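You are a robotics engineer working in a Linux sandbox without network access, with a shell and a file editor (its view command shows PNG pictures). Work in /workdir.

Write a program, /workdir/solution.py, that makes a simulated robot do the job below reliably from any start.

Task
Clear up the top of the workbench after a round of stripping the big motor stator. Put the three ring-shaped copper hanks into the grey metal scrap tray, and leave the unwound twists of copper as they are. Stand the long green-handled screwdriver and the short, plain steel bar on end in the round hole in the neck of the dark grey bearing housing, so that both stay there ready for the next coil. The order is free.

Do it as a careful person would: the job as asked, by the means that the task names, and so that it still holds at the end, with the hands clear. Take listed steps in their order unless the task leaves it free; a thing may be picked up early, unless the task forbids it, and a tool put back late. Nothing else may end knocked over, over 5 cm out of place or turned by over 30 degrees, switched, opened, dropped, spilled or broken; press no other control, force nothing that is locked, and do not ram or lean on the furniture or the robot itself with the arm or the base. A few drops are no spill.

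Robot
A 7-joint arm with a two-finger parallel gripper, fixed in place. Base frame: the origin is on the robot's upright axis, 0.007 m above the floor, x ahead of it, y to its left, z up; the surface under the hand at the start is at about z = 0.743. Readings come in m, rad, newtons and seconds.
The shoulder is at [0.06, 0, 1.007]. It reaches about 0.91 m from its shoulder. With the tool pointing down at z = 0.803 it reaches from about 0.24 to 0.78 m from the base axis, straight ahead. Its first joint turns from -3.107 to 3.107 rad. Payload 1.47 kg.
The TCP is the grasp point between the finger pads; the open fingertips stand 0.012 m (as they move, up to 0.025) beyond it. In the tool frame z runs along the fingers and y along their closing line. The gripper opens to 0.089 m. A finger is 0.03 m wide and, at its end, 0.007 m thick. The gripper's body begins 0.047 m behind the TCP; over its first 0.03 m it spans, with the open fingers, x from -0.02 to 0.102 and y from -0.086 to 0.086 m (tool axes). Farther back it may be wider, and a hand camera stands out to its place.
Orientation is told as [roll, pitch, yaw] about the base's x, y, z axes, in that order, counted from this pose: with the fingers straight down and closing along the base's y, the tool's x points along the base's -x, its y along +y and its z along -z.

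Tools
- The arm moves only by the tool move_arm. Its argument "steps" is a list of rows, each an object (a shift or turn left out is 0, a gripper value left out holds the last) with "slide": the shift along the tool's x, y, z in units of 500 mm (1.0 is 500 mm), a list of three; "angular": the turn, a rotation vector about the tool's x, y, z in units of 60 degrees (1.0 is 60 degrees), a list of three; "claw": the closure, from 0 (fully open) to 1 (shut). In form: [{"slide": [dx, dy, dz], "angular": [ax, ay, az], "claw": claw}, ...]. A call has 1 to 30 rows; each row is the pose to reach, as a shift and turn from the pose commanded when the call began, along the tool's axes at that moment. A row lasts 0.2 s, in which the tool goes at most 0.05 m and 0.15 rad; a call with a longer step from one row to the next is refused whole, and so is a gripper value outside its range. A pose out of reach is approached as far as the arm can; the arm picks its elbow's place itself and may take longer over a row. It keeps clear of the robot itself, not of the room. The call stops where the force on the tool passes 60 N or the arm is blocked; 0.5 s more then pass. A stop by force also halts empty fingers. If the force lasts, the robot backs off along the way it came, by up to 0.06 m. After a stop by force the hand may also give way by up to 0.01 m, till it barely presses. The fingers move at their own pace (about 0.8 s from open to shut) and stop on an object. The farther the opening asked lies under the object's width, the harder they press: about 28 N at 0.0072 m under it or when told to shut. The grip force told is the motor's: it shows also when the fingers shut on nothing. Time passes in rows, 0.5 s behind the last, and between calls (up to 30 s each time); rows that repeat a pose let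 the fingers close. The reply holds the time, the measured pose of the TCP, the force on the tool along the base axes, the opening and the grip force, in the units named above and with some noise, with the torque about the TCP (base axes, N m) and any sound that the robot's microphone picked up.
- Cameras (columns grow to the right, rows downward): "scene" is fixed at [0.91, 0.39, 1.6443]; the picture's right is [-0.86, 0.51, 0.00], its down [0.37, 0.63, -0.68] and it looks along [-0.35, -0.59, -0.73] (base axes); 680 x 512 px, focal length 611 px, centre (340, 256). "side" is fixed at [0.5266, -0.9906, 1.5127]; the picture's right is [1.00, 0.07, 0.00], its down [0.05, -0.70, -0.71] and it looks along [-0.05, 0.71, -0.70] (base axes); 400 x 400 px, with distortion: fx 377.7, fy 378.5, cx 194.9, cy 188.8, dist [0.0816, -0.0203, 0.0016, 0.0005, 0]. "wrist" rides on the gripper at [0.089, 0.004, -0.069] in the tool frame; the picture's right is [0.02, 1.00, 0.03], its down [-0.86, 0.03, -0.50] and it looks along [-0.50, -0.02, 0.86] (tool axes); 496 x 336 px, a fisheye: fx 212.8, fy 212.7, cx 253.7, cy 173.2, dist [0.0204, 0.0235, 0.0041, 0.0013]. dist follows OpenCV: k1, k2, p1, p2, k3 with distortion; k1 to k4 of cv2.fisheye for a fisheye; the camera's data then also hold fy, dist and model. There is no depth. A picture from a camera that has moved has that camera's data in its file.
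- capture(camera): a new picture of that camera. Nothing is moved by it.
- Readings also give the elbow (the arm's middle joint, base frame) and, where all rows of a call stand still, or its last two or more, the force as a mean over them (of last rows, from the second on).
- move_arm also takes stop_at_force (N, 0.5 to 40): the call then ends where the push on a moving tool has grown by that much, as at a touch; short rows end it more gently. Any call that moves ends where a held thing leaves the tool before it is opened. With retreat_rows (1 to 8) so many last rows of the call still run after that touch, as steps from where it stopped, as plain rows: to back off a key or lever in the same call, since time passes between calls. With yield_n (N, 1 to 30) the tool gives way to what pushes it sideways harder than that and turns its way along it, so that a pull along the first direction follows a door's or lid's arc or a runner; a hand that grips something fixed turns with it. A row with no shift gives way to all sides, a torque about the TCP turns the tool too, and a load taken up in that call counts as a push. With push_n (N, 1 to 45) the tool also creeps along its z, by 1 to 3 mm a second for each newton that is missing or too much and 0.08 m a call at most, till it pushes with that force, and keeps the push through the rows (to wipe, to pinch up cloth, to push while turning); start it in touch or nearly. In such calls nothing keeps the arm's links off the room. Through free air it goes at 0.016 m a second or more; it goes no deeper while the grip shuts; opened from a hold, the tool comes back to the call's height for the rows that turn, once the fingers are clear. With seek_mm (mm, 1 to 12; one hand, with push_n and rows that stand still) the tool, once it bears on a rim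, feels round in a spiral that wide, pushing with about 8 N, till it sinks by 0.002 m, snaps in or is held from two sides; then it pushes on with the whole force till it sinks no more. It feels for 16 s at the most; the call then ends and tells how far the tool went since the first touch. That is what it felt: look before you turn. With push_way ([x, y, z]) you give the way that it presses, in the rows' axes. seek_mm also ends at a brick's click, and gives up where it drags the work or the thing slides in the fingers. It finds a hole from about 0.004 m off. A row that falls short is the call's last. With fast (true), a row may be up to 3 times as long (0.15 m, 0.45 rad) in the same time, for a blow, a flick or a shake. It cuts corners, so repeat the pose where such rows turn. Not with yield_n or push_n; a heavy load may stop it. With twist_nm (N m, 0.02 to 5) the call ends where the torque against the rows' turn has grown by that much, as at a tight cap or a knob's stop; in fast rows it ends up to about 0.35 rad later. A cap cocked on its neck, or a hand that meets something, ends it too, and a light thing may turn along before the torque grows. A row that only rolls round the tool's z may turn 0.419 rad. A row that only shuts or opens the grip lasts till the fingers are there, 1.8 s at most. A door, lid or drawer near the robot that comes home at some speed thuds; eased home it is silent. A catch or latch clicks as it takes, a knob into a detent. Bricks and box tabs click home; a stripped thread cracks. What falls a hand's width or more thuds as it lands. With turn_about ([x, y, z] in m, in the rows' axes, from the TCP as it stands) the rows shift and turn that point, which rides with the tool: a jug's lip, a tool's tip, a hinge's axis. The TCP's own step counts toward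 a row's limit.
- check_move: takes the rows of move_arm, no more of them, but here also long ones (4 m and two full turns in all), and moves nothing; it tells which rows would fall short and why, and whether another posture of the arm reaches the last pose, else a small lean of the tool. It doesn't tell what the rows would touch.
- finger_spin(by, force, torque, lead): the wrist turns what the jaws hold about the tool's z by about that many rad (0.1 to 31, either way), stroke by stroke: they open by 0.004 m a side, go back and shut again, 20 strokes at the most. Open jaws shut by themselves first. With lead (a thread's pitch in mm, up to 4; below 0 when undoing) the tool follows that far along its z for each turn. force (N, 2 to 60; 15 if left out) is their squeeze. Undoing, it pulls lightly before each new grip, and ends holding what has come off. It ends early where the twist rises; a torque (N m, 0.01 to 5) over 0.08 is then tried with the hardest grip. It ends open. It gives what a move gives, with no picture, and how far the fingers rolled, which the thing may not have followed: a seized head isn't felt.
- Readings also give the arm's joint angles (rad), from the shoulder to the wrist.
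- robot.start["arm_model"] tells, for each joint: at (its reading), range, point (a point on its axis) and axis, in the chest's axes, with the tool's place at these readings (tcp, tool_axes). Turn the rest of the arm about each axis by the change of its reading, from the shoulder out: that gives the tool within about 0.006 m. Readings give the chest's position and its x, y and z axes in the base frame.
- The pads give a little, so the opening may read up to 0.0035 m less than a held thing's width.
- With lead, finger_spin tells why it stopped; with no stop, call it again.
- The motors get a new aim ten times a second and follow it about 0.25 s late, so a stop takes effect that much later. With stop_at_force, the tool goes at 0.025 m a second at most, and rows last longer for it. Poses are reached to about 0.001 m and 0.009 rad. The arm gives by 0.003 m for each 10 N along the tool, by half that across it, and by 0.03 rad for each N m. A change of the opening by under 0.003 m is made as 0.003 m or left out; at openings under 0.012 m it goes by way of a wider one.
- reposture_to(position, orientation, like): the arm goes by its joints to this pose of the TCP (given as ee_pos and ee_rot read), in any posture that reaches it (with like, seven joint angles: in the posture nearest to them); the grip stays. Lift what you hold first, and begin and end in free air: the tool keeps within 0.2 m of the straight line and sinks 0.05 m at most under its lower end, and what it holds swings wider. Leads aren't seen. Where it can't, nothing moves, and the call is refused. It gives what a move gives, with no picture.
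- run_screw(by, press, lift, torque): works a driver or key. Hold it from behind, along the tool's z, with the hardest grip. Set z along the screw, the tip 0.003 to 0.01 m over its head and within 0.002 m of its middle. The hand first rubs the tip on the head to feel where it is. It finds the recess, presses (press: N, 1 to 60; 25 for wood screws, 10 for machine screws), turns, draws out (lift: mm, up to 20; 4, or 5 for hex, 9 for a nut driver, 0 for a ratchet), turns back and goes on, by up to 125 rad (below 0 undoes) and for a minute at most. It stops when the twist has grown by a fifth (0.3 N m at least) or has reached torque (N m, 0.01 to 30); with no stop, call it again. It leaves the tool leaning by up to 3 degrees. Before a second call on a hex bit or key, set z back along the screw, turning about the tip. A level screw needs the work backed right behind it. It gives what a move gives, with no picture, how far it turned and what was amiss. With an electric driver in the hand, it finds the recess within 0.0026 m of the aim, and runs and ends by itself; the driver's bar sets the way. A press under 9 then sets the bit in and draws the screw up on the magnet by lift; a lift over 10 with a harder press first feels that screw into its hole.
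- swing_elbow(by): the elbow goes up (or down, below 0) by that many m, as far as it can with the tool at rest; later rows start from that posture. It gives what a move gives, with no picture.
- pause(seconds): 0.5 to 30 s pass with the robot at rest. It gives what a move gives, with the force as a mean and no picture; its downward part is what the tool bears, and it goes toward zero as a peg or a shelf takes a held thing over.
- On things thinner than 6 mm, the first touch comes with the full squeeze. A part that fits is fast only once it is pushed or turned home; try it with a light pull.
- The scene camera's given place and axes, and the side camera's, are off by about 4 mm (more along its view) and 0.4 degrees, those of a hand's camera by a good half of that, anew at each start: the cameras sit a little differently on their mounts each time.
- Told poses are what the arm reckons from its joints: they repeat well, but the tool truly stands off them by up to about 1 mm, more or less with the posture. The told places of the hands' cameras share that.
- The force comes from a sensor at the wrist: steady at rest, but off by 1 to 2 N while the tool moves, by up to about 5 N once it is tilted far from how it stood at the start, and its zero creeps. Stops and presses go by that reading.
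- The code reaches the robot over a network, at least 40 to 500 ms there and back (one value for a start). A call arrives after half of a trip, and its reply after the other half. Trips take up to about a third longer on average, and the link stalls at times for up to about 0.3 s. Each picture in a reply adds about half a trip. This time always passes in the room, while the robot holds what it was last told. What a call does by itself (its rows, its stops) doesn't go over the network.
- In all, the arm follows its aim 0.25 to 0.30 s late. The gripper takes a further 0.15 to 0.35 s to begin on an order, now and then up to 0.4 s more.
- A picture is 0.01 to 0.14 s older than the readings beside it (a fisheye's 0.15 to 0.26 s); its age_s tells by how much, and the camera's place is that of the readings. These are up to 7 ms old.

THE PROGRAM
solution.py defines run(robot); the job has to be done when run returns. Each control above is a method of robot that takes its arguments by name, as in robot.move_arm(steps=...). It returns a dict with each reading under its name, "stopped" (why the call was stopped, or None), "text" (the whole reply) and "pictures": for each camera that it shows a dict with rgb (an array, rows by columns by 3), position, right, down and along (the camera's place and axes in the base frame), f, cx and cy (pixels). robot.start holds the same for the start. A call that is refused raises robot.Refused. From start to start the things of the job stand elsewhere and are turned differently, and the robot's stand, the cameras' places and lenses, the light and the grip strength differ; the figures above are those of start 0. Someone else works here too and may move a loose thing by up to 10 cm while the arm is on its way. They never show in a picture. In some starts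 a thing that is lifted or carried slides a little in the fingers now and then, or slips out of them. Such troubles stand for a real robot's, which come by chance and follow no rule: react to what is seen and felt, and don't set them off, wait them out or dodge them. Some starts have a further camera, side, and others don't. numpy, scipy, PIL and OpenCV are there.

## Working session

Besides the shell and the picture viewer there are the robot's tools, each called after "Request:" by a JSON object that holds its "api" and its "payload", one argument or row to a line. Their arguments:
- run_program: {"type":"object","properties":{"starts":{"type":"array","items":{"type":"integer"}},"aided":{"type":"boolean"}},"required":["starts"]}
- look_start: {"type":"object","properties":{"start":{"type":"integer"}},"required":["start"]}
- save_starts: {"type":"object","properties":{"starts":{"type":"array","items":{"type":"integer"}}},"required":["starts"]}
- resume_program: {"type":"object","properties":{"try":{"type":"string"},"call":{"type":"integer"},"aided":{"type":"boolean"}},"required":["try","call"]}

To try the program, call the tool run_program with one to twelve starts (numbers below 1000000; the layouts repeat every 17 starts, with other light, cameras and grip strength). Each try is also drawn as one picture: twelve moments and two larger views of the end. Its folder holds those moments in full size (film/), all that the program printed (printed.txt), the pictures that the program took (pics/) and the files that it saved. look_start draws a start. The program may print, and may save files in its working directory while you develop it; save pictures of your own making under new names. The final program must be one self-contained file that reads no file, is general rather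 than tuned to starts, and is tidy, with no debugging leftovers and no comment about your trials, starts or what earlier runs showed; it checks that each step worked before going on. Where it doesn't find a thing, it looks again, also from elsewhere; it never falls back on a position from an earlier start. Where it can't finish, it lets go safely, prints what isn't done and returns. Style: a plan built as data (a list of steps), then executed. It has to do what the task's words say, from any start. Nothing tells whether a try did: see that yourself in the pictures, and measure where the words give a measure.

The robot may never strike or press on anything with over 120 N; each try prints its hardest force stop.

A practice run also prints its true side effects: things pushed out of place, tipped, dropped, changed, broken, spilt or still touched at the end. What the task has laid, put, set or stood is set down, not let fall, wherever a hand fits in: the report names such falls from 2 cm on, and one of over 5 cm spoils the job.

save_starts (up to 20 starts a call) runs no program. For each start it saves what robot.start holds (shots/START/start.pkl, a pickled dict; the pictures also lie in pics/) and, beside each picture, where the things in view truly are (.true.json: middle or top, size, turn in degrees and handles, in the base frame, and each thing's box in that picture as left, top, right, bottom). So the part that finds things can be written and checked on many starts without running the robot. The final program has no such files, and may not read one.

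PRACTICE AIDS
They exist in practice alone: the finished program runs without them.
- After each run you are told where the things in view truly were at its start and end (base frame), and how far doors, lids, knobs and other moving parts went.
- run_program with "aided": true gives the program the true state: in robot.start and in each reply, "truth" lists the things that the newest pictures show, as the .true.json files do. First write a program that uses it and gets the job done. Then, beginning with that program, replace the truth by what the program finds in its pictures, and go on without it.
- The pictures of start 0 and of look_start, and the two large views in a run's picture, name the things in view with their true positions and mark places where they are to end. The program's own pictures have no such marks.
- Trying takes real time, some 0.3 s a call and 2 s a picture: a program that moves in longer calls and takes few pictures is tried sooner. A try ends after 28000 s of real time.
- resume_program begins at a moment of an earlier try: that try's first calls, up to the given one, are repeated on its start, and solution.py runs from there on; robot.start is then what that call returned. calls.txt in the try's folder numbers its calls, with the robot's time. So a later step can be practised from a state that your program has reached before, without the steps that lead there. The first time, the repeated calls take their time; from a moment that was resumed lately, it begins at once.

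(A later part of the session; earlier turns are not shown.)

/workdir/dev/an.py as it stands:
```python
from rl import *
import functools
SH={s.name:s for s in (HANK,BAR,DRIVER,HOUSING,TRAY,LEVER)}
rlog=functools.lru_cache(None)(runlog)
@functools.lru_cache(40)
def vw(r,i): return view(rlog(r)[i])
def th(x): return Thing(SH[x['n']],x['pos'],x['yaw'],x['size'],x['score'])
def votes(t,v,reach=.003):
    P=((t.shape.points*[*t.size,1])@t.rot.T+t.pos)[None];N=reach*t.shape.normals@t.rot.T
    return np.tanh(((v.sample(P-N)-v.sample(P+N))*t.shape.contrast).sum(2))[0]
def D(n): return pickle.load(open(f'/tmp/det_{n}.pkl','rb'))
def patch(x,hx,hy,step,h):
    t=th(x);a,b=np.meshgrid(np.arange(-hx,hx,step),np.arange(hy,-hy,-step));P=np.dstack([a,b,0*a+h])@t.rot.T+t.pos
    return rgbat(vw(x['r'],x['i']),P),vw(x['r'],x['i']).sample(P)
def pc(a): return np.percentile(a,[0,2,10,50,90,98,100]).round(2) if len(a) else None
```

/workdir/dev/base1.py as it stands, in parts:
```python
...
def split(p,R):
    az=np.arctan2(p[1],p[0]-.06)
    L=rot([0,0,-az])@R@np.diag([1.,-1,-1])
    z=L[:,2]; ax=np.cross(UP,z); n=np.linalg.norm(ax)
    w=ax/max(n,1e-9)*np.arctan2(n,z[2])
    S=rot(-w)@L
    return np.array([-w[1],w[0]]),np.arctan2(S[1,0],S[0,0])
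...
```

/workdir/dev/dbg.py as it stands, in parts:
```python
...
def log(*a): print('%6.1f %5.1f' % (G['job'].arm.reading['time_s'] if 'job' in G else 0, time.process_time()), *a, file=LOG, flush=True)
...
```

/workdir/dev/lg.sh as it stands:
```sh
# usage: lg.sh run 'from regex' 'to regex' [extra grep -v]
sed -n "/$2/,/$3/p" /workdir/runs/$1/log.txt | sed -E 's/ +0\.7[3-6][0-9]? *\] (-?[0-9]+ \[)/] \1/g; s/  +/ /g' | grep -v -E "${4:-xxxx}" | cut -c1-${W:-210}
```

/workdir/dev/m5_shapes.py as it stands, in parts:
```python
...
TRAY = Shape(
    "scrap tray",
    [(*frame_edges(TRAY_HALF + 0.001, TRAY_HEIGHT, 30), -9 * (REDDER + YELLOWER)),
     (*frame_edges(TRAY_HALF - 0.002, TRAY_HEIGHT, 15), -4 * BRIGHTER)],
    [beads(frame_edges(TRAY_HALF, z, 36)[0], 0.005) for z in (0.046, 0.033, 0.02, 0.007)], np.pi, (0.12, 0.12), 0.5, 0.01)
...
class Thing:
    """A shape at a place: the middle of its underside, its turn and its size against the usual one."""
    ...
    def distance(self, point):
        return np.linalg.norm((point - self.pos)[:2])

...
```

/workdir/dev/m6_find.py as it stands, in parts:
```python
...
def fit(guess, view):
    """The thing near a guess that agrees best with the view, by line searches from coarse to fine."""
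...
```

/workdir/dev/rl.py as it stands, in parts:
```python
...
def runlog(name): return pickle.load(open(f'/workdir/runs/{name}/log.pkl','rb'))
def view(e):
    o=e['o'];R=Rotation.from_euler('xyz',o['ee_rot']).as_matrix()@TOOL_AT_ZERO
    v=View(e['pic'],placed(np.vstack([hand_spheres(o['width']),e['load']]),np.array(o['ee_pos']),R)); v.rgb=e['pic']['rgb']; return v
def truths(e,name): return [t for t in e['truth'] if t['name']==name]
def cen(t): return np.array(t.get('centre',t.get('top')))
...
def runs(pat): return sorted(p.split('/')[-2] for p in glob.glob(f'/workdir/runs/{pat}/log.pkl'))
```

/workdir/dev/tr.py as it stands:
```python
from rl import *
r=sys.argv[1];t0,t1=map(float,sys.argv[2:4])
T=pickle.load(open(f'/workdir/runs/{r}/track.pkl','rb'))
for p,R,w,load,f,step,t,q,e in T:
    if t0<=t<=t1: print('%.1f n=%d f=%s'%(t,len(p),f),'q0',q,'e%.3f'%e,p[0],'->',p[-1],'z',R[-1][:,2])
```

Request:
{"api": "run_program", "payload": {
  "starts": [204,205,206,207,208,209,210,211,212],
  "aided": true
}}

```text
start 204: the program ran to its end; ended at 433 s after 190 calls; force stops 0; side effects: none; picture: runs/031_start204/film.png
truly, at the start (base frame, m): tied copper hank middle [0.621, -0.184, 0.755], turned -58.0 degrees; copper scrap tray top [0.831, -0.033, 0.746], turned -132.0 degrees; tied copper hank middle [0.513, -0.286, 0.755], turned -143.0 degrees; tied copper hank middle [0.572, -0.39, 0.755], turned -118.0 degrees; flat screwdriver middle [0.509, -0.519, 0.755], turned 22.0 degrees; steel bar middle [0.662, -0.358, 0.748], turned -54.0 degrees; press lever middle [0.242, -0.605, 0.922], turned to -0.0 degrees (shut 0.0, open 100.0); bearing housing middle [0.417, -0.431, 0.779], turned -132.0 degrees; bolt and nut middle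 [0.309, -0.609, 0.751], turned -158.0 degrees; rubber sealing ring middle [0.388, -0.623, 0.745], turned -132.0 degrees; bolt and nut middle [0.331, -0.641, 0.751], turned -153.0 degrees; press ram middle [0.164, -0.666, 0.845], slid to -0.0 (shut 0.0, open 0.038); 21 mm shim ring middle [0.491, -0.615, 0.745], turned -161.0 degrees; bolt and nut middle [0.349, -0.673, 0.751], turned -149.0 degrees
truly, at the end (base frame, m): tied copper hank middle [0.833, 0.036, 0.758], turned 22.0 degrees; copper scrap tray top [0.831, -0.033, 0.746], turned -132.0 degrees; tied copper hank middle [0.746, -0.08, 0.758], turned -72.0 degrees; tied copper hank middle [0.855, -0.082, 0.758], turned 51.0 degrees; flat screwdriver middle [0.382, -0.465, 0.894], turned 44.0 degrees; steel bar middle [0.437, -0.414, 0.843], turned -121.0 degrees; bearing housing middle [0.417, -0.431, 0.779], turned -132.0 degrees; pulled copper coil middle [0.765, -0.306, 0.752]; half drawn copper coil middle [0.736, -0.499, 0.779]; 21 mm shim ring middle [0.491, -0.615, 0.745], turned -161.0 degrees; press lever middle [0.242, -0.605, 0.922], turned to -0.0 degrees (shut 0.0, open 100.0); rubber sealing ring middle [0.388, -0.623, 0.745], turned -132.0 degrees; burnt copper coil middle [0.959, -0.369, 0.966]
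truly, parts that move: press lever turns from 0 (shut) to 100 (open) degrees: -0 at the start, -0 to -0 on the way, -0 at the end; press ram slides from 0 (shut) to 38 (open) mm: -0 at the start, -0 to -0 on the way, -0 at the end
2 of 3 hanks in the tray: the fingers didn't close on the hank
All done.
t=432 pics=36 cpu=25 top=0.7442

start 205: the program ran to its end; ended at 950 s after 469 calls; force stops 0; side effects: none; picture: runs/031_start205/film.png
truly, at the start (base frame, m): tied copper hank middle [0.584, 0.31, 0.753], turned 12.0 degrees; copper scrap tray top [0.64, 0.548, 0.746], turned -90.0 degrees; tied copper hank middle [0.547, 0.183, 0.753], turned -97.0 degrees; tied copper hank middle [0.689, 0.083, 0.753], turned -87.0 degrees; flat screwdriver middle [0.723, -0.029, 0.755], turned 63.0 degrees; steel bar middle [0.729, 0.193, 0.749], turned -12.0 degrees
truly, at the end (base frame, m): tied copper hank middle [0.607, 0.448, 0.777], turned -29.0 degrees; copper scrap tray top [0.641, 0.55, 0.746], turned -90.0 degrees; tied copper hank middle [0.598, 0.586, 0.757], turned 28.0 degrees; tied copper hank middle [0.59, 0.461, 0.757], turned -121.0 degrees; flat screwdriver middle [0.593, -0.078, 0.894], turned 86.0 degrees; bearing housing bore top [0.595, -0.029, 0.759], turned -89.0 degrees; steel bar middle [0.609, -0.024, 0.849], turned -17.0 degrees; bearing housing middle [0.595, -0.029, 0.779], turned -89.0 degrees; pulled copper coil middle [0.772, 0.301, 0.752]; half drawn copper coil middle [0.879, 0.137, 0.779]; press lever middle [0.58, -0.271, 0.922], turned to -0.0 degrees (shut 0.0, open 100.0); 21 mm shim ring middle [0.763, -0.125, 0.745], turned -59.0 degrees; rubber sealing ring middle [0.701, -0.187, 0.745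], turned -90.0 degrees; burnt copper coil middle [0.959, 0.383, 0.966]; bolt and nut middle [0.633, -0.229, 0.762], turned 34.0 degrees
truly, parts that move: press lever turns from 0 (shut) to 100 (open) degrees: -0 at the start, -0 to -0 on the way, -0 at the end; press ram slides from 0 (shut) to 38 (open) mm: -0 at the start, -0 to -0 on the way, -0 at the end
the bench felt: the bench wasn't felt where it should be
2 of 3 hanks in the tray: not seen
3 of 3 hanks in the tray: not seen
3 of 3 hanks in the tray: not seen
3 of 3 hanks in the tray: not seen
3 of 3 hanks in the tray: not seen
3 of 3 hanks in the tray: not seen
3 of 3 hanks in the tray: the hank isn't where it was
3 of 3 hanks in the tray: not seen
3 of 3 hanks in the tray: not seen
3 of 3 hanks in the tray: not seen
3 of 3 hanks in the tray: not seen
3 of 3 hanks in the tray: not seen
3 of 3 hanks in the tray: not seen
Not done: 3 of 3 hanks in the tray
t=950 pics=135 cpu=60 top=0.7437

start 206: the program ran to its end; ended at 495 s after 233 calls; force stops 0; side effects: none; picture: runs/031_start206/film.png
truly, at the start (base frame, m): tied copper hank middle [0.674, -0.293, 0.754], turned -68.0 degrees; copper scrap tray top [0.858, -0.129, 0.745], turned -137.0 degrees; tied copper hank middle [0.553, -0.388, 0.754], turned -153.0 degrees; tied copper hank middle [0.576, -0.51, 0.754], turned -130.0 degrees; flat screwdriver middle [0.517, -0.613, 0.755], turned 17.0 degrees; bearing housing bore top [0.424, -0.507, 0.759], turned -135.0 degrees; steel bar middle [0.684, -0.463, 0.748], turned -59.0 degrees; bearing housing middle [0.424, -0.507, 0.779], turned -135.0 degrees; press lever middle [0.243, -0.671, 0.922], turned to -0.0 degrees (shut 0.0, open 100.0)
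truly, at the end (base frame, m): tied copper hank middle [0.864, -0.052, 0.756], turned -12.0 degrees; copper scrap tray top [0.858, -0.129, 0.745], turned -137.0 degrees; tied copper hank middle [0.858, -0.205, 0.756], turned -170.0 degrees; tied copper hank middle [0.748, -0.152, 0.756], turned -82.0 degrees; flat screwdriver middle [0.405, -0.55, 0.895], turned 66.0 degrees; steel bar middle [0.417, -0.494, 0.849], turned 166.0 degrees; bearing housing middle [0.424, -0.507, 0.779], turned -135.0 degrees; press lever middle [0.243, -0.671, 0.922], turned to -0.0 degrees (shut 0.0, open 100.0); pulled copper coil middle [0.792, -0.42, 0.752]; half drawn copper coil middle [0.745, -0.61, 0.779]; rubber sealing ring middle [0.387, -0.702, 0.745], turned -137.0 degrees; bolt and nut middle [0.31, -0.681, 0.762], turned 47.0 degrees
truly, parts that move: press lever turns from 0 (shut) to 100 (open) degrees: -0 at the start, -0 to -0 on the way, -0 at the end; press ram slides from 0 (shut) to 38 (open) mm: -0 at the start, -0 to -0 on the way, -0 at the end
1 of 3 hanks in the tray: the fingers didn't close on the hank
2 of 3 hanks in the tray: the fingers didn't close on the hank
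the screwdriver standing in the housing: the blade didn't find the middle of the bore
All done.
t=495 pics=39 cpu=27 top=0.7436

start 207: the program ran to its end; ended at 375 s after 186 calls; force stops 0; side effects: none; picture: runs/031_start207/film.png
truly, at the start (base frame, m): tied copper hank middle [0.609, 0.384, 0.755], turned -176.0 degrees; copper scrap tray top [0.598, 0.646, 0.747], turned -86.0 degrees; tied copper hank middle [0.585, 0.251, 0.755], turned -89.0 degrees; tied copper hank middle [0.718, 0.211, 0.755], turned -95.0 degrees; flat screwdriver middle [0.747, 0.071, 0.756], turned 70.0 degrees; steel bar middle [0.747, 0.3, 0.75], turned -8.0 degrees; press lever middle [0.629, -0.174, 0.924], turned to -0.0 degrees (shut 0.0, open 100.0); bearing housing middle [0.618, 0.085, 0.781], turned -84.0 degrees; press ram middle [0.618, -0.272, 0.847], slid to -0.0 (shut 0.0, open 0.038)
truly, at the end (base frame, m): tied copper hank middle [0.547, 0.556, 0.758], turned 128.0 degrees; copper scrap tray top [0.598, 0.646, 0.747], turned -86.0 degrees; tied copper hank middle [0.534, 0.696, 0.758], turned 69.0 degrees; tied copper hank middle [0.66, 0.563, 0.758], turned -117.0 degrees; flat screwdriver middle [0.625, 0.037, 0.896], turned 99.0 degrees; steel bar middle [0.63, 0.093, 0.851], turned -18.0 degrees; bearing housing middle [0.618, 0.084, 0.781], turned -84.0 degrees; half drawn copper coil middle [0.9, 0.254, 0.78]; pulled copper coil middle [0.782, 0.41, 0.753]; 21 mm shim ring middle [0.774, -0.004, 0.746], turned -118.0 degrees; press lever middle [0.629, -0.174, 0.924], turned to -0.0 degrees (shut 0.0, open 100.0); rubber sealing ring middle [0.743, -0.082, 0.747], turned -87.0 degrees; burnt copper coil middle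 [0.963, 0.504, 0.968]; burnt copper coil middle [1.042, 0.401, 0.991]; motor stator middle [1.022, 0.428, 0.953], turned -57.0 degrees; bolt and nut middle [0.679, -0.129, 0.753], turned -113.0 degrees
truly, parts that move: press lever turns from 0 (shut) to 100 (open) degrees: -0 at the start, -0 to -0 on the way, -0 at the end; press ram slides from 0 (shut) to 38 (open) mm: -0 at the start, -0 to -0 on the way, -0 at the end
the screwdriver standing in the housing: the screwdriver isn't where it was
All done.
t=375 pics=36 cpu=25 top=0.7447

start 208: the program ran to its end; ended at 385 s after 205 calls; force stops 0; side effects: none; picture: runs/031_start208/film.png
truly, at the start (base frame, m): tied copper hank middle [0.275, 0.626, 0.752], turned 33.0 degrees; copper scrap tray top [0.125, 0.826, 0.744], turned -50.0 degrees; tied copper hank middle [0.305, 0.488, 0.752], turned 115.0 degrees; tied copper hank middle [0.446, 0.515, 0.752], turned -47.0 degrees; flat screwdriver middle [0.561, 0.438, 0.753], turned 103.0 degrees; steel bar middle [0.423, 0.613, 0.747], turned 28.0 degrees; bearing housing middle [0.462, 0.351, 0.778], turned -40.0 degrees; pulled copper coil middle [0.386, 0.722, 0.75]
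truly, at the end (base frame, m): tied copper hank middle [0.049, 0.823, 0.756], turned 105.0 degrees; copper scrap tray top [0.125, 0.826, 0.744], turned -50.0 degrees; tied copper hank middle [0.134, 0.727, 0.755], turned 100.0 degrees; tied copper hank middle [0.22, 0.803, 0.756], turned -81.0 degrees; flat screwdriver middle [0.497, 0.317, 0.893], turned 134.0 degrees; bearing housing bore top [0.462, 0.351, 0.757], turned -40.0 degrees; steel bar middle [0.449, 0.342, 0.848], turned -87.0 degrees; bearing housing middle [0.462, 0.351, 0.778], turned -40.0 degrees; half drawn copper coil middle [0.573, 0.666, 0.777]; pulled copper coil middle [0.386, 0.722, 0.75]; 21 mm shim ring middle [0.631, 0.397, 0.743], turned -11.0 degrees; press lever middle [0.608, 0.161, 0.921], turned to -0.0 degrees (shut 0.0, open 100.0); rubber sealing ring middle [0.646, 0.304, 0.744], turned -50.0 degrees; burnt copper coil middle [0.476, 0.905, 0.965]; burnt copper coil middle [0.601, 0.869, 0.988]; motor stator middle [0.569, 0.878, 0.95], turned -21.0 degrees
truly, parts that move: press lever turns from 0 (shut) to 100 (open) degrees: -0 at the start, -0 to -0 on the way, -0 at the end; press ram slides from 0 (shut) to 38 (open) mm: -0 at the start, -0 to -0 on the way, -0 at the end
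2 of 3 hanks in the tray: it has left the fingers
2 of 3 hanks in the tray: it has left the fingers
All done.
t=385 pics=38 cpu=25 top=0.7419

start 209: the program ran to its end; ended at 370 s after 176 calls; force stops 0; side effects: none; picture: runs/031_start209/film.png
truly, at the start (base frame, m): tied copper hank middle [0.549, 0.37, 0.77], turned -15.0 degrees; copper scrap tray top [0.544, 0.64, 0.761], turned -90.0 degrees; tied copper hank middle [0.542, 0.217, 0.77], turned -84.0 degrees; tied copper hank middle [0.65, 0.185, 0.77], turned -91.0 degrees; flat screwdriver middle [0.683, 0.05, 0.77], turned 68.0 degrees; steel bar middle [0.681, 0.279, 0.764], turned -11.0 degrees; bearing housing middle [0.551, 0.054, 0.794], turned -98.0 degrees
truly, at the end (base frame, m): tied copper hank middle [0.498, 0.659, 0.773], turned 29.0 degrees; copper scrap tray top [0.544, 0.639, 0.761], turned -90.0 degrees; tied copper hank middle [0.504, 0.533, 0.773], turned 152.0 degrees; tied copper hank middle [0.616, 0.6, 0.773], turned -90.0 degrees; flat screwdriver middle [0.547, 0.005, 0.909], turned 88.0 degrees; bearing housing bore top [0.551, 0.054, 0.774], turned -98.0 degrees; steel bar middle [0.564, 0.06, 0.864], turned 26.0 degrees; pulled copper coil middle [0.72, 0.387, 0.767]; bearing housing middle [0.551, 0.054, 0.794], turned -98.0 degrees; half drawn copper coil middle [0.831, 0.227, 0.794]; burnt copper coil middle [0.905, 0.474, 0.981]; burnt copper coil middle [0.893, 0.504, 0.919]; copper scrap tray middle [0.544, 0.639, 0.785], turned -90.0 degrees; burnt copper coil middle [0.893, 0.495, 0.881]; motor stator middle [0.96, 0.395, 0.967], turned -59.0 degrees
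truly, parts that move: press lever turns from 0 (shut) to 100 (open) degrees: -0 at the start, -0 to -0 on the way, -0 at the end; press ram slides from 0 (shut) to 38 (open) mm: -0 at the start, -0 to -0 on the way, -0 at the end
All done.
t=370 pics=33 cpu=22 top=0.7584

start 210: the program ran to its end; ended at 2081 s after 1296 calls; force stops 0; side effects: scrap tray was pushed out of place; loose coil was pushed out of place; picture: runs/031_start210/film.png
truly, at the start (base frame, m): tied copper hank middle [0.198, 0.637, 0.769], turned -144.0 degrees; copper scrap tray top [0.036, 0.822, 0.76], turned -42.0 degrees; tied copper hank middle [0.288, 0.499, 0.769], turned -49.0 degrees; tied copper hank middle [0.403, 0.555, 0.769], turned -33.0 degrees; flat screwdriver middle [0.526, 0.49, 0.769], turned 115.0 degrees; bearing housing bore top [0.434, 0.397, 0.773], turned -53.0 degrees; steel bar middle [0.36, 0.651, 0.763], turned 36.0 degrees; press lever middle [0.605, 0.229, 0.937], turned to -0.0 degrees (shut 0.0, open 100.0); bearing housing middle [0.434, 0.397, 0.794], turned -53.0 degrees; rubber sealing ring middle [0.623, 0.375, 0.759], turned -42.0 degrees; bolt and nut middle [0.641, 0.318, 0.765], turned -64.0 degrees; bolt and nut middle [0.627, 0.264, 0.765], turned -79.0 degrees; press ram middle [0.665, 0.15, 0.859], slid to -0.0 (shut 0.0, open 0.038); bolt and nut middle [0.673, 0.335, 0.766], turned -59.0 degrees; hex nut middle [0.659, 0.458, 0.762], turned -31.0 degrees; 21 mm shim ring middle [0.655, 0.48, 0.759], turned 15.0 degrees
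truly, at the end (base frame, m): tied copper hank middle [0.099, 0.612, 0.772], turned -106.0 degrees; copper scrap tray top [0.175, 0.631, 0.76], turned -18.0 degrees; tied copper hank middle [0.233, 0.545, 0.772], turned -50.0 degrees; tied copper hank middle [0.196, 0.675, 0.772], turned -78.0 degrees; flat screwdriver middle [0.526, 0.49, 0.769], turned 115.0 degrees; steel bar middle [0.426, 0.659, 0.763], turned 45.0 degrees; bearing housing middle [0.434, 0.397, 0.794], turned -53.0 degrees; copper scrap tray middle [0.175, 0.631, 0.784], turned -18.0 degrees; pulled copper coil middle [0.389, 0.731, 0.766]; half drawn copper coil middle [0.501, 0.724, 0.793]; press lever middle [0.605, 0.229, 0.937], turned to -0.0 degrees (shut 0.0, open 100.0); rubber sealing ring middle [0.623, 0.375, 0.759], turned -42.0 degrees; 21 mm shim ring middle [0.655, 0.48, 0.759], turned 15.0 degrees; hex nut middle [0.659, 0.458, 0.762], turned -31.0 degrees; burnt copper coil middle [0.373, 0.948, 0.98]; motor stator middle [0.468, 0.934, 0.966], turned -13.0 degrees
truly, parts that move: press lever turns from 0 (shut) to 100 (open) degrees: -0 at the start, -0 to -0 on the way, -0 at the end; press ram slides from 0 (shut) to 38 (open) mm: -0 at the start, -0 to -0 on the way, -0 at the end
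has left the fingers
2 of 3 hanks in the tray: the hank didn't go down into the tray
2 of 3 hanks in the tray: the hank didn't go down into the tray
2 of 3 hanks in the tray: it has left the fingers
2 of 3 hanks in the tray: the hank didn't go down into the tray
2 of 3 hanks in the tray: the hank didn't go down into the tray
3 of 3 hanks in the tray: the hank didn't go down into the tray
3 of 3 hanks in the tray: the hank didn't go down into the tray
3 of 3 hanks in the tray: it has left the fingers
3 of 3 hanks in the tray: not seen
3 of 3 hanks in the tray: it has left the fingers
3 of 3 hanks in the tray: not seen
the screwdriver standing in the housing: the fingers didn't close on the screwdriver
the screwdriver standing in the housing: the fingers didn't close on the screwdriver
the screwdriver standing in the housing: not seen
the screwdriver standing in the housing: the fingers didn't close on the screwdriver
the screwdriver standing in the housing: not seen
the screwdriver standing in the housing: the fingers didn't close on the screwdriver
the steel bar standing in the housing: not seen
the steel bar standing in the housing: not seen
the steel bar standing in the housing: the fingers didn't close on the steel bar
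the steel bar standing in the housing: the steel bar isn't where it was
the steel bar standing in the housing: the steel bar isn't where it was
the steel bar standing in the housing: the steel bar isn't where it was
3 of 3 hanks in the tray: not seen
the screwdriver standing in the housing: not seen
the screwdriver standing in the housing: the fingers didn't close on the screwdriver
the screwdriver standing in the housing: not seen
the screwdriver standing in the housing: the fingers didn't close on the screwdriver
the screwdriver standing in the housing: the fingers didn't close on the screwdriver
the screwdriver standing in the housing: the fingers didn't close on the screwdriver
the steel bar standing in the housing: not seen
the steel bar standing in the housing: the steel bar isn't where it was
the steel bar standing in the housing: the fingers didn't close on the steel bar
the steel bar standing in the housing: the fingers didn't close on the steel bar
the steel bar standing in the housing: the fingers didn't close on the steel bar
the steel bar standing in the housing: the fingers didn't close on the steel bar
Not done: the screwdriver standing in the housing; the steel bar standing in the housing
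t=2081 pics=356 cpu=94 top=0.7363

start 211: the program ran to its end; ended at 438 s after 183 calls; force stops 0; side effects: none; picture: runs/031_start211/film.png
truly, at the start (base frame, m): tied copper hank middle [0.24, 0.411, 0.763], turned 174.0 degrees; copper scrap tray top [0.276, 0.658, 0.755], turned -84.0 degrees; tied copper hank middle [0.259, 0.269, 0.763], turned -82.0 degrees; tied copper hank middle [0.391, 0.228, 0.763], turned -93.0 degrees; flat screwdriver middle [0.421, 0.093, 0.765], turned 70.0 degrees; bearing housing bore top [0.285, 0.094, 0.768], turned -103.0 degrees; steel bar middle [0.404, 0.315, 0.758], turned -6.0 degrees; half drawn copper coil middle [0.558, 0.275, 0.789]; bearing housing middle [0.285, 0.094, 0.789], turned -103.0 degrees; burnt copper coil middle [0.646, 0.488, 1.012]; burnt copper coil middle [0.694, 0.428, 0.999]; pulled copper coil middle [0.434, 0.426, 0.762]; burnt copper coil middle [0.611, 0.528, 0.976]; motor stator middle [0.673, 0.454, 0.962], turned -55.0 degrees; burnt copper coil middle [0.716, 0.384, 0.95]; burnt copper coil middle [0.597, 0.556, 0.914]
truly, at the end (base frame, m): tied copper hank middle [0.239, 0.73, 0.766], turned -113.0 degrees; copper scrap tray top [0.276, 0.658, 0.755], turned -84.0 degrees; tied copper hank middle [0.331, 0.631, 0.766], turned -54.0 degrees; tied copper hank middle [0.243, 0.56, 0.766], turned -174.0 degrees; flat screwdriver middle [0.303, 0.049, 0.904], turned 112.0 degrees; bearing housing bore top [0.285, 0.094, 0.768], turned -104.0 degrees; steel bar middle [0.272, 0.101, 0.859], turned -40.0 degrees; pulled copper coil middle [0.434, 0.426, 0.762]; half drawn copper coil middle [0.558, 0.275, 0.789]; bearing housing middle [0.285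, 0.094, 0.789], turned -104.0 degrees; burnt copper coil middle [0.646, 0.488, 1.012]; burnt copper coil middle [0.611, 0.528, 0.976]; motor stator middle [0.673, 0.454, 0.962], turned -55.0 degrees; burnt copper coil middle [0.716, 0.384, 0.95]; burnt copper coil middle [0.597, 0.556, 0.914]; burnt copper coil middle [0.597, 0.547, 0.876]
truly, parts that move: press lever turns from 0 (shut) to 100 (open) degrees: -0 at the start, -0 to -0 on the way, -0 at the end; press ram slides from 0 (shut) to 38 (open) mm: -0 at the start, -0 to -0 on the way, -0 at the end
All done.
t=438 pics=35 cpu=21 top=0.7546

start 212: the program ran to its end; ended at 570 s after 259 calls; force stops 0; side effects: none; picture: runs/031_start212/film.png
truly, at the start (base frame, m): tied copper hank middle [0.57, 0.306, 0.757], turned -178.0 degrees; copper scrap tray top [0.617, 0.548, 0.748], turned -89.0 degrees; tied copper hank middle [0.533, 0.172, 0.757], turned -91.0 degrees; tied copper hank middle [0.673, 0.105, 0.757], turned -98.0 degrees; flat screwdriver middle [0.716, -0.027, 0.757], turned 65.0 degrees; steel bar middle [0.717, 0.196, 0.751], turned -11.0 degrees; press lever middle [0.58, -0.273, 0.925], turned to -0.0 degrees (shut 0.0, open 100.0); bearing housing middle [0.574, -0.025, 0.782], turned -99.0 degrees; bolt and nut middle [0.631, -0.23, 0.754], turned -115.0 degrees; press ram middle [0.564, -0.37, 0.847], slid to -0.0 (shut 0.0, open 0.038); bolt and nut middle [0.669, -0.237, 0.753], turned -110.0 degrees; rubber sealing ring middle [0.699, -0.185, 0.748], turned -89.0 degrees; bolt and nut middle [0.704, -0.249, 0.754], turned -106.0 degrees; marker pen middle [0.703, -0.289, 0.753], turned -173.0 degrees; hex nut middle [0.78, -0.147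, 0.75], turned -45.0 degrees; 21 mm shim ring middle [0.809, -0.153, 0.747], turned -102.0 degrees
truly, at the end (base frame, m): tied copper hank middle [0.564, 0.588, 0.76], turned -91.0 degrees; copper scrap tray top [0.617, 0.548, 0.748], turned -89.0 degrees; tied copper hank middle [0.593, 0.442, 0.76], turned 148.0 degrees; tied copper hank middle [0.661, 0.544, 0.76], turned 64.0 degrees; flat screwdriver middle [0.587, -0.071, 0.897], turned 106.0 degrees; bearing housing bore top [0.574, -0.026, 0.761], turned -99.0 degrees; steel bar middle [0.561, -0.022, 0.852], turned 78.0 degrees; bearing housing middle [0.574, -0.026, 0.782], turned -99.0 degrees; half drawn copper coil middle [0.867, 0.144, 0.781]; pulled copper coil middle [0.759, 0.35, 0.754]; press lever middle [0.58, -0.273, 0.925], turned to -0.0 degrees (shut 0.0, open 100.0); rubber sealing ring middle [0.699, -0.185, 0.748], turned -89.0 degrees; hex nut middle [0.78, -0.147, 0.75], turned -45.0 degrees
truly, parts that move: press lever turns from 0 (shut) to 100 (open) degrees: -0 at the start, -0 to -0 on the way, -0 at the end; press ram slides from 0 (shut) to 38 (open) mm: -0 at the start, -0 to -0 on the way, -0 at the end
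1 of 3 hanks in the tray: it has left the fingers
2 of 3 hanks in the tray: it has left the fingers
3 of 3 hanks in the tray: it has left the fingers
3 of 3 hanks in the tray: it has left the fingers
3 of 3 hanks in the tray: the fingers didn't close on the hank
All done.
t=570 pics=45 cpu=31 top=0.7457
```

```bash
cd /workdir/dev; W=240 sh lg.sh 031_start210 'STEP the work' 'STEP the press' | head -40; python tr.py 031_start210 0 50; head -12 ../runs/031_start210/printed.txt
```

```text
 0.0 0.4 ==== STEP the work found
 0.0 0.8 sightings [hank . [ 0.36 -0. 1.007] 0.8000] -> [<hank [0.403 0.556] 146 [1.012 1.044] 0.93> <hank [0.287 0.502] 129 [1.023 1.052] 0.93> <hank [0.2 0.64] 38 [1.02 1.058] 0.83>]
 0.0 1.2 sightings [hank . [ 0.36 -0. 1.007] 0.8000] -> [<hank [0.285 0.505] 129 [1.059 1.055] 0.81> <hank [0.406 0.563] 137 [0.967 1.059] 0.73> <hank [0.201 0.652] 45 [1.016 1.058] 0.47>]
 0.0 1.6 sightings [hank . [ 0.36 -0. 1.007] 0.8000] -> [<hank [0.196 0.636] 34 [1.059 1.044] 0.86> <hank [0.398 0.555] 148 [1.018 1.058] 0.73> <hank [0.284 0.498] 127 [1.047 0.98 ] 0.71> <hank [0.325 0.75] 77 [0.972 1.054] 0.47>]
 2.2 1.6 raise_elbow [] -> None
 4.7 1.7 travel [0.346 0.515 1.049] z [-0.139 0.165 -0.976] q [ 0.983 0.337 0.001 1.402 0.214 1.346 -1.463] dq 0.10
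 5.9 1.7 PICTURE 0 wrist
 5.9 1.9 sightings [hank . [0.295 0.565 0.75 ] 0.4000] -> [<hank [0.196 0.641] 36 [1.05 1.06] 0.95> <hank [0.409 0.555] 146 [1.06 1.06] 0.86> <hank [0.287 0.498] 127 [1.031 1.06 ] 0.84>]
 5.9 1.9 sightings [bearing housing . [0.295 0.565 0.75 ] 0.3500] -> [<bearing housing [0.44 0.391] 0 [1. 1.] 0.62>]
 5.9 2.3 sightings [screwdriver . [0.295 0.565 0.75 ] 0.3500] -> [<screwdriver [0.537 0.488] 115 [1.03 1. ] 0.92> <screwdriver [0.553 0.46] 115 [0.971 1. ] 0.72> <screwdriver [0.518 0.526] 115 [0.992 1. ] 0.65>]
 5.9 2.5 sightings [steel bar . [0.295 0.565 0.75 ] 0.3500] -> [<steel bar [0.365 0.656] 36 [1.03 1. ] 0.92>]
 5.9 2.5 ==== END True
 5.9 2.5 ==== STEP the bench felt
 9.1 2.5 open_to 0.014 0.0136 [0.2, -0.2, 0.0] 
 11.3 2.5 travel [0.338 0.449 0.919] z [-0.143 0.169 -0.975] q [ 0.937 0.205 0.001 1.953 0.268 0.949 -1.586] dq 0.10
 12.4 2.5 PICTURE 1 wrist
 12.4 2.6 sightings [hank . [0.287 0.498 0.75 ] 0.1500] -> [<hank [0.291 0.496] 134 [1.06 1.06] 0.79> <hank [0.41 0.558] 145 [1.037 1.06 ] 0.75>]
 12.4 3.0 sightings [steel bar . [0.365 0.656 0.75 ] 0.1200] -> [<steel bar [0.364 0.66] 36 [1.03 1. ] 0.88>]
 12.4 3.1 sightings [hank . [0.409 0.555 0.75 ] 0.1200] -> [<hank [0.41 0.558] 145 [1.037 1.06 ] 0.75> <hank [0.291 0.5] 137 [1.059 1.06 ] 0.72>]
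 12.4 3.1 confirm [<hank [0.287 0.498] 127 [1.031 1.06 ] 0.84> . [[0.288 0.496 1.001]]] -> <hank [0.289 0.499 0.772] 132 [1.016 1.02 ] 0.85>
 15.5 3.2 travel [0.289 0.499 0.858] z [ 0. 0. -1.] q [ 1.14 0.383 -0. 1.867 0. 0.892 -1.69 ] dq 0.11
 16.7 3.2 PICTURE 2 wrist
 30.4 3.3 travel [0.338 0.45 0.942] z [-0.127 0.162 -0.978] q [ 0.943 0.178 0.001 1.919 0.238 1. -1.549] dq 0.10
 31.6 3.3 PICTURE 3 wrist
 31.6 3.4 sightings [hank . [0.289 0.499 0.772] 0.1500] -> [<hank [0.29 0.498] 135 [1.059 1.06 ] 0.77> <hank [0.409 0.558] 144 [1.027 1.06 ] 0.75>]
 31.6 3.8 sightings [steel bar . [0.365 0.656 0.75 ] 0.1200] -> [<steel bar [0.364 0.659] 36 [1.03 1. ] 0.89>]
 31.6 4.0 sightings [hank . [0.409 0.555 0.75 ] 0.1200] -> [<hank [0.287 0.501] 130 [1.052 1.06 ] 0.79> <hank [0.409 0.557] 144 [1.027 1.06 ] 0.74>]
 31.6 4.0 confirm [<hank [0.289 0.499 0.772] 132 [1.016 1.02 ] 0.85> . [[0.287 0.498 1.023]]] -> <hank [0.289 0.499 0.772] 133 [1.017 1.016] 0.85>
 31.6 4.0 ==== END True
 31.6 4.0 ==== STEP the press lever found
2.2 n=9 f=None q0 [ 0.787  0.042  0.024  1.67  -0.002  1.428 -2.33 ] e0.000 [0.396 0.363 1.078] -> [0.346 0.515 1.049] z [-0.139  0.165 -0.976]
9.1 n=7 f=None q0 [ 0.906  0.337  0.099  1.403  0.178  1.342 -1.443] e0.002 [0.345 0.511 1.04 ] -> [0.338 0.449 0.919] z [-0.143  0.169 -0.975]
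12.4 n=7 f=None q0 [ 0.841  0.206  0.103  1.951  0.244  0.946 -1.567] e0.003 [0.335 0.453 0.915] -> [0.289 0.499 0.858] z [-0. -0. -1.]
16.7 n=46 f=3 q0 [ 1.037  0.382  0.112  1.873 -0.049  0.887 -1.655] e0.005 [0.289 0.498 0.856] -> [0.289 0.498 0.768] z [-0. -0. -1.]
26.5 n=5 f=None q0 [ 1.031  0.513  0.113  1.915 -0.08   0.716 -1.634] e0.005 [0.29  0.498 0.795] -> [0.29  0.498 0.843] z [-0. -0. -1.]
28.2 n=7 f=None q0 [ 1.014  0.405  0.138  1.887 -0.068  0.852 -1.642] e0.005 [0.292 0.495 0.849] -> [0.338 0.45  0.942] z [-0.127  0.162 -0.978]
36.6 n=17 f=None q0 [ 0.846  0.178  0.103  1.92   0.222  0.997 -1.539] e0.003 [0.341 0.448 0.944] -> [0.497 0.288 1.051] z [ 0.189  0.104 -0.976]
42.9 n=8 f=None q0 [ 0.672 -0.023 -0.08   1.89  -0.023  1.059  0.045] e0.002 [0.49  0.291 1.046] -> [0.375 0.35  0.953] z [ 0.157  0.149 -0.976]
47.3 n=14 f=None q0 [ 0.782 -0.122  0.061  2.286 -0.016  0.761  0.042] e0.004 [0.375 0.35  0.952] -> [0.388 0.329 0.949] z [ 0.032  0.449 -0.893]
2 of 3 hanks in the tray: it has left the fingers
2 of 3 hanks in the tray: the hank didn't go down into the tray
2 of 3 hanks in the tray: the hank didn't go down into the tray
2 of 3 hanks in the tray: it has left the fingers
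2 of 3 hanks in the tray: the hank didn't go down into the tray
2 of 3 hanks in the tray: the hank didn't go down into the tray
3 of 3 hanks in the tray: the hank didn't go down into the tray
3 of 3 hanks in the tray: the hank didn't go down into the tray
3 of 3 hanks in the tray: it has left the fingers
3 of 3 hanks in the tray: not seen
3 of 3 hanks in the tray: it has left the fingers
3 of 3 hanks in the tray: not seen
```

```bash
cd /workdir/dev; W=260 sh lg.sh 031_start205 'STEP the bench' 'STEP the press' 'sightings|PICT' | head -20;  W=260 sh lg.sh 031_start205 'STEP 1 of' 'STEP the screwdriver st' 'travel|open_to|sightings .(scre|steel|bear|scrap)' | head -64; cat hv.py
```

```text
 8.2 2.6 ==== STEP the bench felt
 12.1 2.6 open_to 0.014 0.0139 [-0.1, 0.4, 0.0] 
 14.9 2.7 travel [0.586 0.128 0.915] z [-0.18 0.169 -0.969] q [ 0.158 0.4 0.001 1.651 0.207 1.251 -2.138] dq 0.48
 16.4 3.4 confirm [<hank [0.548 0.179] 83 [0.947 0.959] 0.91> . [[0.546 0.181 1.001]]] -> <hank [0.549 0.182] 82 [0.941 0.952] 0.94>
 19.9 3.4 travel [0.549 0.182 0.836] z [ 0. 0. -1.] q [ 0.355 0.337 -0. 2.006 -0. 0.799 -2.121] dq 0.42
 32.7 3.6 travel [0.587 0.129 0.914] z [-0.179 0.178 -0.968] q [ 0.156 0.404 0.001 1.648 0.216 1.249 -2.148] dq 0.44
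 37.3 4.1 travel [0.613 0.073 0.914] z [-0.158 0.197 -0.968] q [ 0.049 0.454 0.001 1.574 0.215 1.273 -2.138] dq 0.51
 38.7 4.6 confirm [<hank [0.549 0.182] 82 [0.941 0.952] 0.94> . [[0.547 0.181 1.001]]] -> <hank [0.581 0.129] 84 [0.95 0.961] 0.92>
 41.2 4.6 open_to 0.014 0.0139 [0.0, 0.2, 0.0] 
 43.1 4.7 travel [0.614 0.071 0.914] z [-0.164 0.204 -0.965] q [ 0.042 0.464 0.001 1.561 0.221 1.283 -2.144] dq 0.50
 44.5 5.1 confirm [<hank [0.581 0.129] 84 [0.95 0.961] 0.92> . [[0.58 0.127 1.001]]] -> <hank [0.581 0.128] 84 [0.955 0.957] 0.95>
 48.1 5.2 travel [0.581 0.128 0.836] z [ 0. 0. -1.] q [ 0.242 0.38 -0. 1.941 -0. 0.821 -2.276] dq 0.44
 63.8 5.3 travel [0.613 0.072 0.914] z [-0.158 0.197 -0.968] q [ 0.046 0.455 0.001 1.573 0.215 1.273 -2.138] dq 0.50
 65.3 5.7 confirm [<hank [0.581 0.128] 84 [0.955 0.957] 0.95> . [[0.579 0.128 1.001]]] -> <hank [0.581 0.129] 84 [0.956 0.959] 0.93>
 65.3 5.7 ==== END True
 65.3 5.7 ==== STEP the press lever found
 109.9 13.0 ==== STEP 1 of 3 hanks in the tray
 115.9 13.1 PICTURE 16 wrist
 115.9 13.2 sightings [hank . [0.581 0.129 0.744] 0.1500] -> [<hank [0.58 0.127] 83 [0.969 0.984] 0.96> <hank [0.689 0.08] 92 [0.94 0.979] 0.85>]
 115.9 13.8 sightings [hank . [0.687 0.082 0.744] 0.1200] -> [<hank [0.58 0.127] 83 [0.969 0.985] 0.96> <hank [0.689 0.078] 94 [0.948 0.979] 0.92>]
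 115.9 13.8 confirm [<hank [0.581 0.129] 84 [0.956 0.959] 0.93> . [[0.579 0.131 0.995]]] -> <hank [0.58 0.127] 83 [0.969 0.984] 0.96>
 115.9 13.8 next_hank [] -> <hank [0.58 0.127] 83 [0.969 0.984] 0.96>
 128.2 14.5 raise_elbow [] -> None
 129.6 14.5 PICTURE 17 wrist
 136.7 14.5 lower [0.0600 0.0060 3 [0. 0. 1.]] -> -0.0009
 142.4 14.5 take [<hank [0.58 0.127] 83 [0.969 0.984] 0.96> .] -> None
 156.0 14.8 lower [0.0680 0.0120 4] -> 0.0014
 164.4 14.9 PICTURE 18 wrist
 164.4 15.1 confirm [<scrap tray [0.639 0.548] 90 [1.018 1. ] 0.67> . [[0.576 0.564 1.118]]] -> <scrap tray [0.641 0.55] 90 [1.018 1.003] 0.79>
 164.4 15.2 sightings [hank . [0.641 0.55 0.744] 0.2000] -> [<hank [0.596 0.585] 27 [0.958 0.982] 1.00>]
 164.4 15.2 ==== END True
 164.4 15.2 ==== STEP 2 of 3 hanks in the tray
 164.4 15.4 sightings [hank . [0.606 0.189 0.744] 0.5000] -> [<hank [0.69 0.078] 94 [0.998 0.982] 0.82> <hank [0.583 0.307] 14 [0.945 0.977] 0.71> <hank [0.582 0.124] 83 [1.036 0.943] 0.48> <hank [0.783 0.266] 139 [0.942 1.055] 0.46>]
 164.4 15.6 sightings [hank . [0.606 0.189 0.744] 0.5000] -> [<hank [0.58 0.127] 83 [0.968 0.984] 0.96> <hank [0.689 0.078] 94 [0.952 0.974] 0.91> <hank [0.584 0.31] 15 [0.95 1.009] 0.48>]
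 164.4 15.8 sightings [hank . [0.606 0.189 0.744] 0.5000] -> [<hank [0.692 0.081] 96 [0.952 1.05 ] 0.66> <hank [0.581 0.129] 80 [0.94 0.993] 0.64>]
 164.4 16.0 sightings [hank . [0.606 0.189 0.744] 0.5000] -> [<hank [0.596 0.585] 27 [0.959 0.982] 1.00> <hank [0.583 0.308] 13 [0.942 0.986] 0.93> <hank [0.689 0.08] 96 [1.021 0.968] 0.75> <hank [0.784 0.283] 32 [0.941 1.047] 0.48>]
 171.2 16.0 PICTURE 19 wrist
 171.2 16.1 sightings [hank . [0.58 0.127 0.744] 0.1500] -> [<hank [0.687 0.082] 94 [0.94 0.978] 0.67>]
 176.0 16.4 PICTURE 20 wrist
 176.0 16.5 sightings [hank . [0.687 0.082 0.744] 0.1500] -> [<hank [0.686 0.082] 93 [0.964 0.984] 0.87>]
 176.0 16.8 confirm [<hank [0.58 0.127] 83 [0.968 0.984] 0.96> . [[0.578 0.129 0.995]]] -> <hank [0.686 0.082] 93 [0.964 0.984] 0.87>
 176.0 16.8 next_hank [] -> <hank [0.686 0.082] 93 [0.964 0.984] 0.87>
 187.1 17.5 PICTURE 21 wrist
 194.4 17.6 lower [0.0600 0.0060 3 [0. 0. 1.]] -> -0.0016
 200.1 17.6 take [<hank [0.686 0.082] 93 [0.964 0.984] 0.87> .] -> None
 211.7 17.9 lower [0.0680 0.0120 4] -> 0.0014
 220.3 17.9 PICTURE 22 wrist
 220.3 18.1 confirm [<scrap tray [0.641 0.55] 90 [1.018 1.003] 0.79> . [[0.577 0.566 1.118]]] -> <scrap tray [0.643 0.561] 90 [0.936 1.003] 0.74>
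 220.3 18.3 sightings [hank . [0.643 0.561 0.744] 0.2000] -> [<hank [0.597 0.585] 26 [0.959 0.981] 1.00> <hank [0.589 0.458] 62 [0.967 1.005] 0.98>]
 225.3 18.3 PICTURE 23 wrist
 225.3 18.4 sightings [hank . [0.589 0.458 0.744] 0.1500] -> [<hank [0.59 0.46] 59 [0.967 1.009] 0.98> <hank [0.586 0.306] 11 [0.99 1.024] 0.60>]
 230.2 18.7 PICTURE 24 wrist
 230.2 18.8 sightings [hank . [0.586 0.306 0.744] 0.1500] -> [<hank [0.583 0.308] 13 [0.944 0.983] 0.98>]
 230.2 19.1 confirm [<hank [0.589 0.458] 62 [0.968 1.005] 0.97> . [[0.587 0.459 0.995]]] -> <hank [0.583 0.308] 13 [0.944 0.983] 0.98>
 230.2 19.1 next_hank [] -> <hank [0.583 0.308] 13 [0.944 0.983] 0.98>
 239.4 19.7 PICTURE 25 wrist
 246.8 19.8 lower [0.0600 0.0060 3 [0. 0. 1.]] -> -0.0012
 252.6 19.8 take [<hank [0.583 0.308] 13 [0.944 0.983] 0.98> .] -> None
 260.1 20.0 lower [0.0680 0.0120 4] -> 0.0216
 267.2 20.0 lower [0.0680 0.0120 4] -> 0.0215
 274.3 20.1 lower [0.0680 0.0120 4] -> 0.0212
 283.7 20.1 PICTURE 26 wrist
 283.7 20.4 confirm [<scrap tray [0.643 0.561] 90 [0.936 1.003] 0.74> . [[0.655 0.497 1.118]]] -> <scrap tray [0.641 0.55] 90 [1.02 0.999] 0.78>
 283.7 20.5 sightings [hank . [0.641 0.55 0.744] 0.2000] -> [<hank [0.596 0.585] 26 [0.969 0.973] 0.99> <hank [0.602 0.443] 153 [0.998 1.022] 0.82>]
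 283.7 20.5 ==== END True
 283.7 20.5 ==== STEP 3 of 3 hanks in the tray
 283.7 20.7 sightings [hank . [0.606 0.189 0.744] 0.5000] -> [<hank [0.59 0.46] 59 [0.967 1.008] 0.98> <hank [0.586 0.306] 11 [0.991 1.017] 0.60> <hank [0.598 0.586] 32 [0.946 0.959] 0.49> <hank [0.789 0.283] 26 [0.994 1.044] 0.48>]
 283.7 20.9 sightings [hank . [0.606 0.189 0.744] 0.5000] -> [<hank [0.583 0.308] 12 [0.943 0.982] 0.98> <hank [0.786 0.286] 31 [1.006 1.059] 0.46>]
 283.7 21.0 sightings [hank . [0.606 0.189 0.744] 0.5000] -> [<hank [0.581 0.311] 5 [0.98 0.98] 0.65>]
 283.7 21.2 sightings [hank . [0.606 0.189 0.744] 0.5000] -> [<hank [0.596 0.585] 27 [0.969 0.973] 0.99> <hank [0.602 0.443] 153 [0.999 1.021] 0.82> <hank [0.779 0.267] 139 [0.942 1.028] 0.45>]
 290.0 21.2 PICTURE 27 wrist
 290.0 21.3 sightings [hank . [0.583 0.308 0.744] 0.1500] -> [<hank [0.612 0.462] 154 [1.01 1.05] 0.64>]
 290.0 21.4 confirm [<hank [0.583 0.308] 12 [0.943 0.982] 0.98> . [[0.583 0.306 0.995]]] -> None
 294.9 21.4 PICTURE 28 wrist
 294.9 21.5 sightings [hank . [0.789 0.283 0.744] 0.1500] -> []
 294.9 21.8 confirm [<hank [0.789 0.283] 26 [0.994 1.044] 0.48> . [[0.583 0.306 0.995] [0.75 0.311 0.99 ]]] -> None
 297.3 21.8 PICTURE 29 scene
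 299.4 21.8 PICTURE 30 side
 299.4 22.0 sightings [hank . [0.606 0.189 0.744] 0.5000] -> []
 299.4 22.1 sightings [hank . [0.606 0.189 0.744] 0.5000] -> [<hank [0.6 0.586] 29 [0.941 0.99 ] 0.91> <hank [0.59 0.458] 67 [1.02 1.03] 0.66> <hank [0.611 0.429] 164 [0.997 1.033] 0.56>]
from an import *
rnd=np.random.default_rng(0);out=[]
for r in runs('02[246]*')+['025_start17','025_start18','025_start20']:
    for i,e in enumerate(rlog(r)):
        p=np.array(e['o']['ee_pos'])
        if e['cam']!='wrist' or p[2]-e['top']>.1 or e['o']['width']<.02 or len(e['load']): continue
        v=view(e);R=Rotation.from_euler('xyz',e['o']['ee_rot']).as_matrix()@TOOL_AT_ZERO
        T=[Thing(SH[n],a,b,c) for n,a,b,c in e['things'] if n in (('hank',) if e['o']['width']>.045 else ('steel bar','screwdriver'))]
        t=min(T,key=lambda t:np.linalg.norm((t.spheres[:,:3]-p)[:,:2],axis=1).min())
        tr=[np.linalg.norm((cen(x)-t.pos)[:2]) for x in truths(e,NAMES[t.shape.name])]
        def test(t):
            F=[fit(replace(t,pos=t.pos+d*unit(R[:,0]*[1,1,0])),v) for d in (0,.03,-.03,.06,-.06)]
            g=F[0];far=[f.score for f in F if f.distance(t.pos)>.018]
            return t.seen_in(v),g.score,(g.pos-t.pos)@R[:,0],(g.pos-t.pos)@R[:,1],max(far+[0])-g.score
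        out.append((t.shape.name,min(tr+[1]),test(t),[test(replace(t,pos=t.pos+d*unit(R[:,0]*[1,1,0]))) for d in (.032,-.032)],r,i))
    rlog.cache_clear()
for n in ('hank','steel bar','screwdriver'):
    A=np.array([o[2] for o in out if o[0]==n and o[1]<.012]);print(n,len(A))
    for k,name in enumerate(('seen','score','along','across','gain')): print('  ',name,np.percentile(A[:,k],[0,5,50,95,100]))
    for s in (0,1):
        B=np.array([o[3][s] for o in out if o[0]==n and o[1]<.012]);print('   shifted',s,'ratio',np.percentile(B[:,1]/B[:,0],[0,10,50,90,100]),'along',np.percentile(abs(B[:,2]),[0,10,50,90,100]),'gain',np.percentile(B[:,4],[0,10,50,90,100]))
print([(o[0],round(o[1],3),np.round(o[2],3).tolist(),o[4],o[5]) for o in out if o[1]>=.012])
```

```bash
cd /workdir/dev; cat an.py; cat > tf.py <<'E'
from an import *
import re
out=[]
for r in [r for p in sys.argv[1:] for r in runs(p)]:
    L=runlog(r);pic=None
    for l in open(f'/workdir/runs/{r}/log.txt'):
        if 'PICTURE' in l: pic=int(l.split('PICTURE')[1].split()[0])
        if 'confirm [<scrap tray' in l and '-> <' in l:
            a,b=[list(map(float,re.findall(r'-?\d+\.?\d*',x))) for x in re.findall(r'<scrap tray (.*?)>',l)]
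            e=L[pic];T=truths(e,'copper scrap tray')
            if not T or abs(e['top']-cen(T[0])[2])>.03 and 'top' in T[0]: continue
            v=view(e);f=fit(Thing(TRAY,np.array(a[:3]),np.radians(a[3]),np.array(a[4:6])),v)
            err=np.linalg.norm(b[:2]-cen(T[0])[:2]);e2=f.distance(cen(T[0]))
            out.append((err,e2))
            if max(err,e2)>.006: print(r,pic,'err %.3f'%err,b[4:],'| from lead err %.3f'%e2,f.size,'%.2f'%f.score)
print(len(out),np.percentile(out,[50,90,100],axis=0))
E
python tf.py '02[4589]*' '031_start20*' '031_start21[12]'
```

```text
from rl import *
import functools
SH={s.name:s for s in (HANK,BAR,DRIVER,HOUSING,TRAY,LEVER)}
rlog=functools.lru_cache(None)(runlog)
@functools.lru_cache(40)
def vw(r,i): return view(rlog(r)[i])
def th(x): return Thing(SH[x['n']],x['pos'],x['yaw'],x['size'],x['score'])
def votes(t,v,reach=.003):
    P=((t.shape.points*[*t.size,1])@t.rot.T+t.pos)[None];N=reach*t.shape.normals@t.rot.T
    return np.tanh(((v.sample(P-N)-v.sample(P+N))*t.shape.contrast).sum(2))[0]
def D(n): return pickle.load(open(f'/tmp/det_{n}.pkl','rb'))
def patch(x,hx,hy,step,h):
    t=th(x);a,b=np.meshgrid(np.arange(-hx,hx,step),np.arange(hy,-hy,-step));P=np.dstack([a,b,0*a+h])@t.rot.T+t.pos
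    return rgbat(vw(x['r'],x['i']),P),vw(x['r'],x['i']).sample(P)
def pc(a): return np.percentile(a,[0,2,10,50,90,98,100]).round(2) if len(a) else None
025_start18 10 err 0.008 [1.017, 0.995, 0.63] | from lead err 0.007 [1.106 0.994] 0.60
025_start18 15 err 0.006 [1.012, 1.001, 0.71] | from lead err 0.006 [1.013 1.   ] 0.71
025_start18 22 err 0.006 [1.012, 1.001, 0.7] | from lead err 0.006 [1.013 1.001] 0.70
025_start18 28 err 0.018 [0.943, 1.0, 0.56] | from lead err 0.007 [1.012 1.004] 0.57
025_start18 31 err 0.006 [1.013, 1.002, 0.72] | from lead err 0.006 [1.013 1.003] 0.72
025_start18 41 err 0.006 [1.015, 1.007, 0.74] | from lead err 0.006 [1.016 1.006] 0.74
025_start20 9 err 0.005 [1.016, 1.074, 0.71] | from lead err 0.008 [1.045 1.074] 0.68
025_start24 43 err 0.001 [0.965, 1.044, 0.6] | from lead err 0.049 [0.938 0.983] 0.10
025_start24 54 err 0.009 [0.963, 0.981, 0.58] | from lead err 0.009 [0.963 0.98 ] 0.58
025_start27 9 err 0.007 [1.061, 1.115, 0.63] | from lead err 0.007 [1.063 1.117] 0.63
025_start31 10 err 0.003 [1.033, 0.979, 0.73] | from lead err 0.054 [0.906 0.975] 0.43
025_start31 23 err 0.020 [0.929, 0.978, 0.53] | from lead err 0.106 [0.993 0.951] 0.10
029_start28 10 err 0.007 [0.993, 1.119, 0.74] | from lead err 0.007 [0.992 1.119] 0.74
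029_start28 25 err 0.006 [0.993, 1.117, 0.74] | from lead err 0.006 [0.993 1.117] 0.74
029_start31 11 err 0.002 [1.035, 0.979, 0.67] | from lead err 0.069 [1.042 0.975] 0.32
031_start205 15 err 0.001 [1.018, 1.0, 0.67] | from lead err 0.040 [0.885 1.007] 0.39
031_start205 22 err 0.011 [0.936, 1.003, 0.74] | from lead err 0.011 [0.935 1.003] 0.74
031_start206 12 err 0.004 [1.004, 1.071, 0.63] | from lead err 0.011 [1.049 1.069] 0.60
031_start212 12 err 0.009 [1.078, 0.997, 0.63] | from lead err 0.009 [1.077 0.996] 0.63
105 [[0.002 0.002]
 [0.006 0.007]
 [0.02  0.106]]
```

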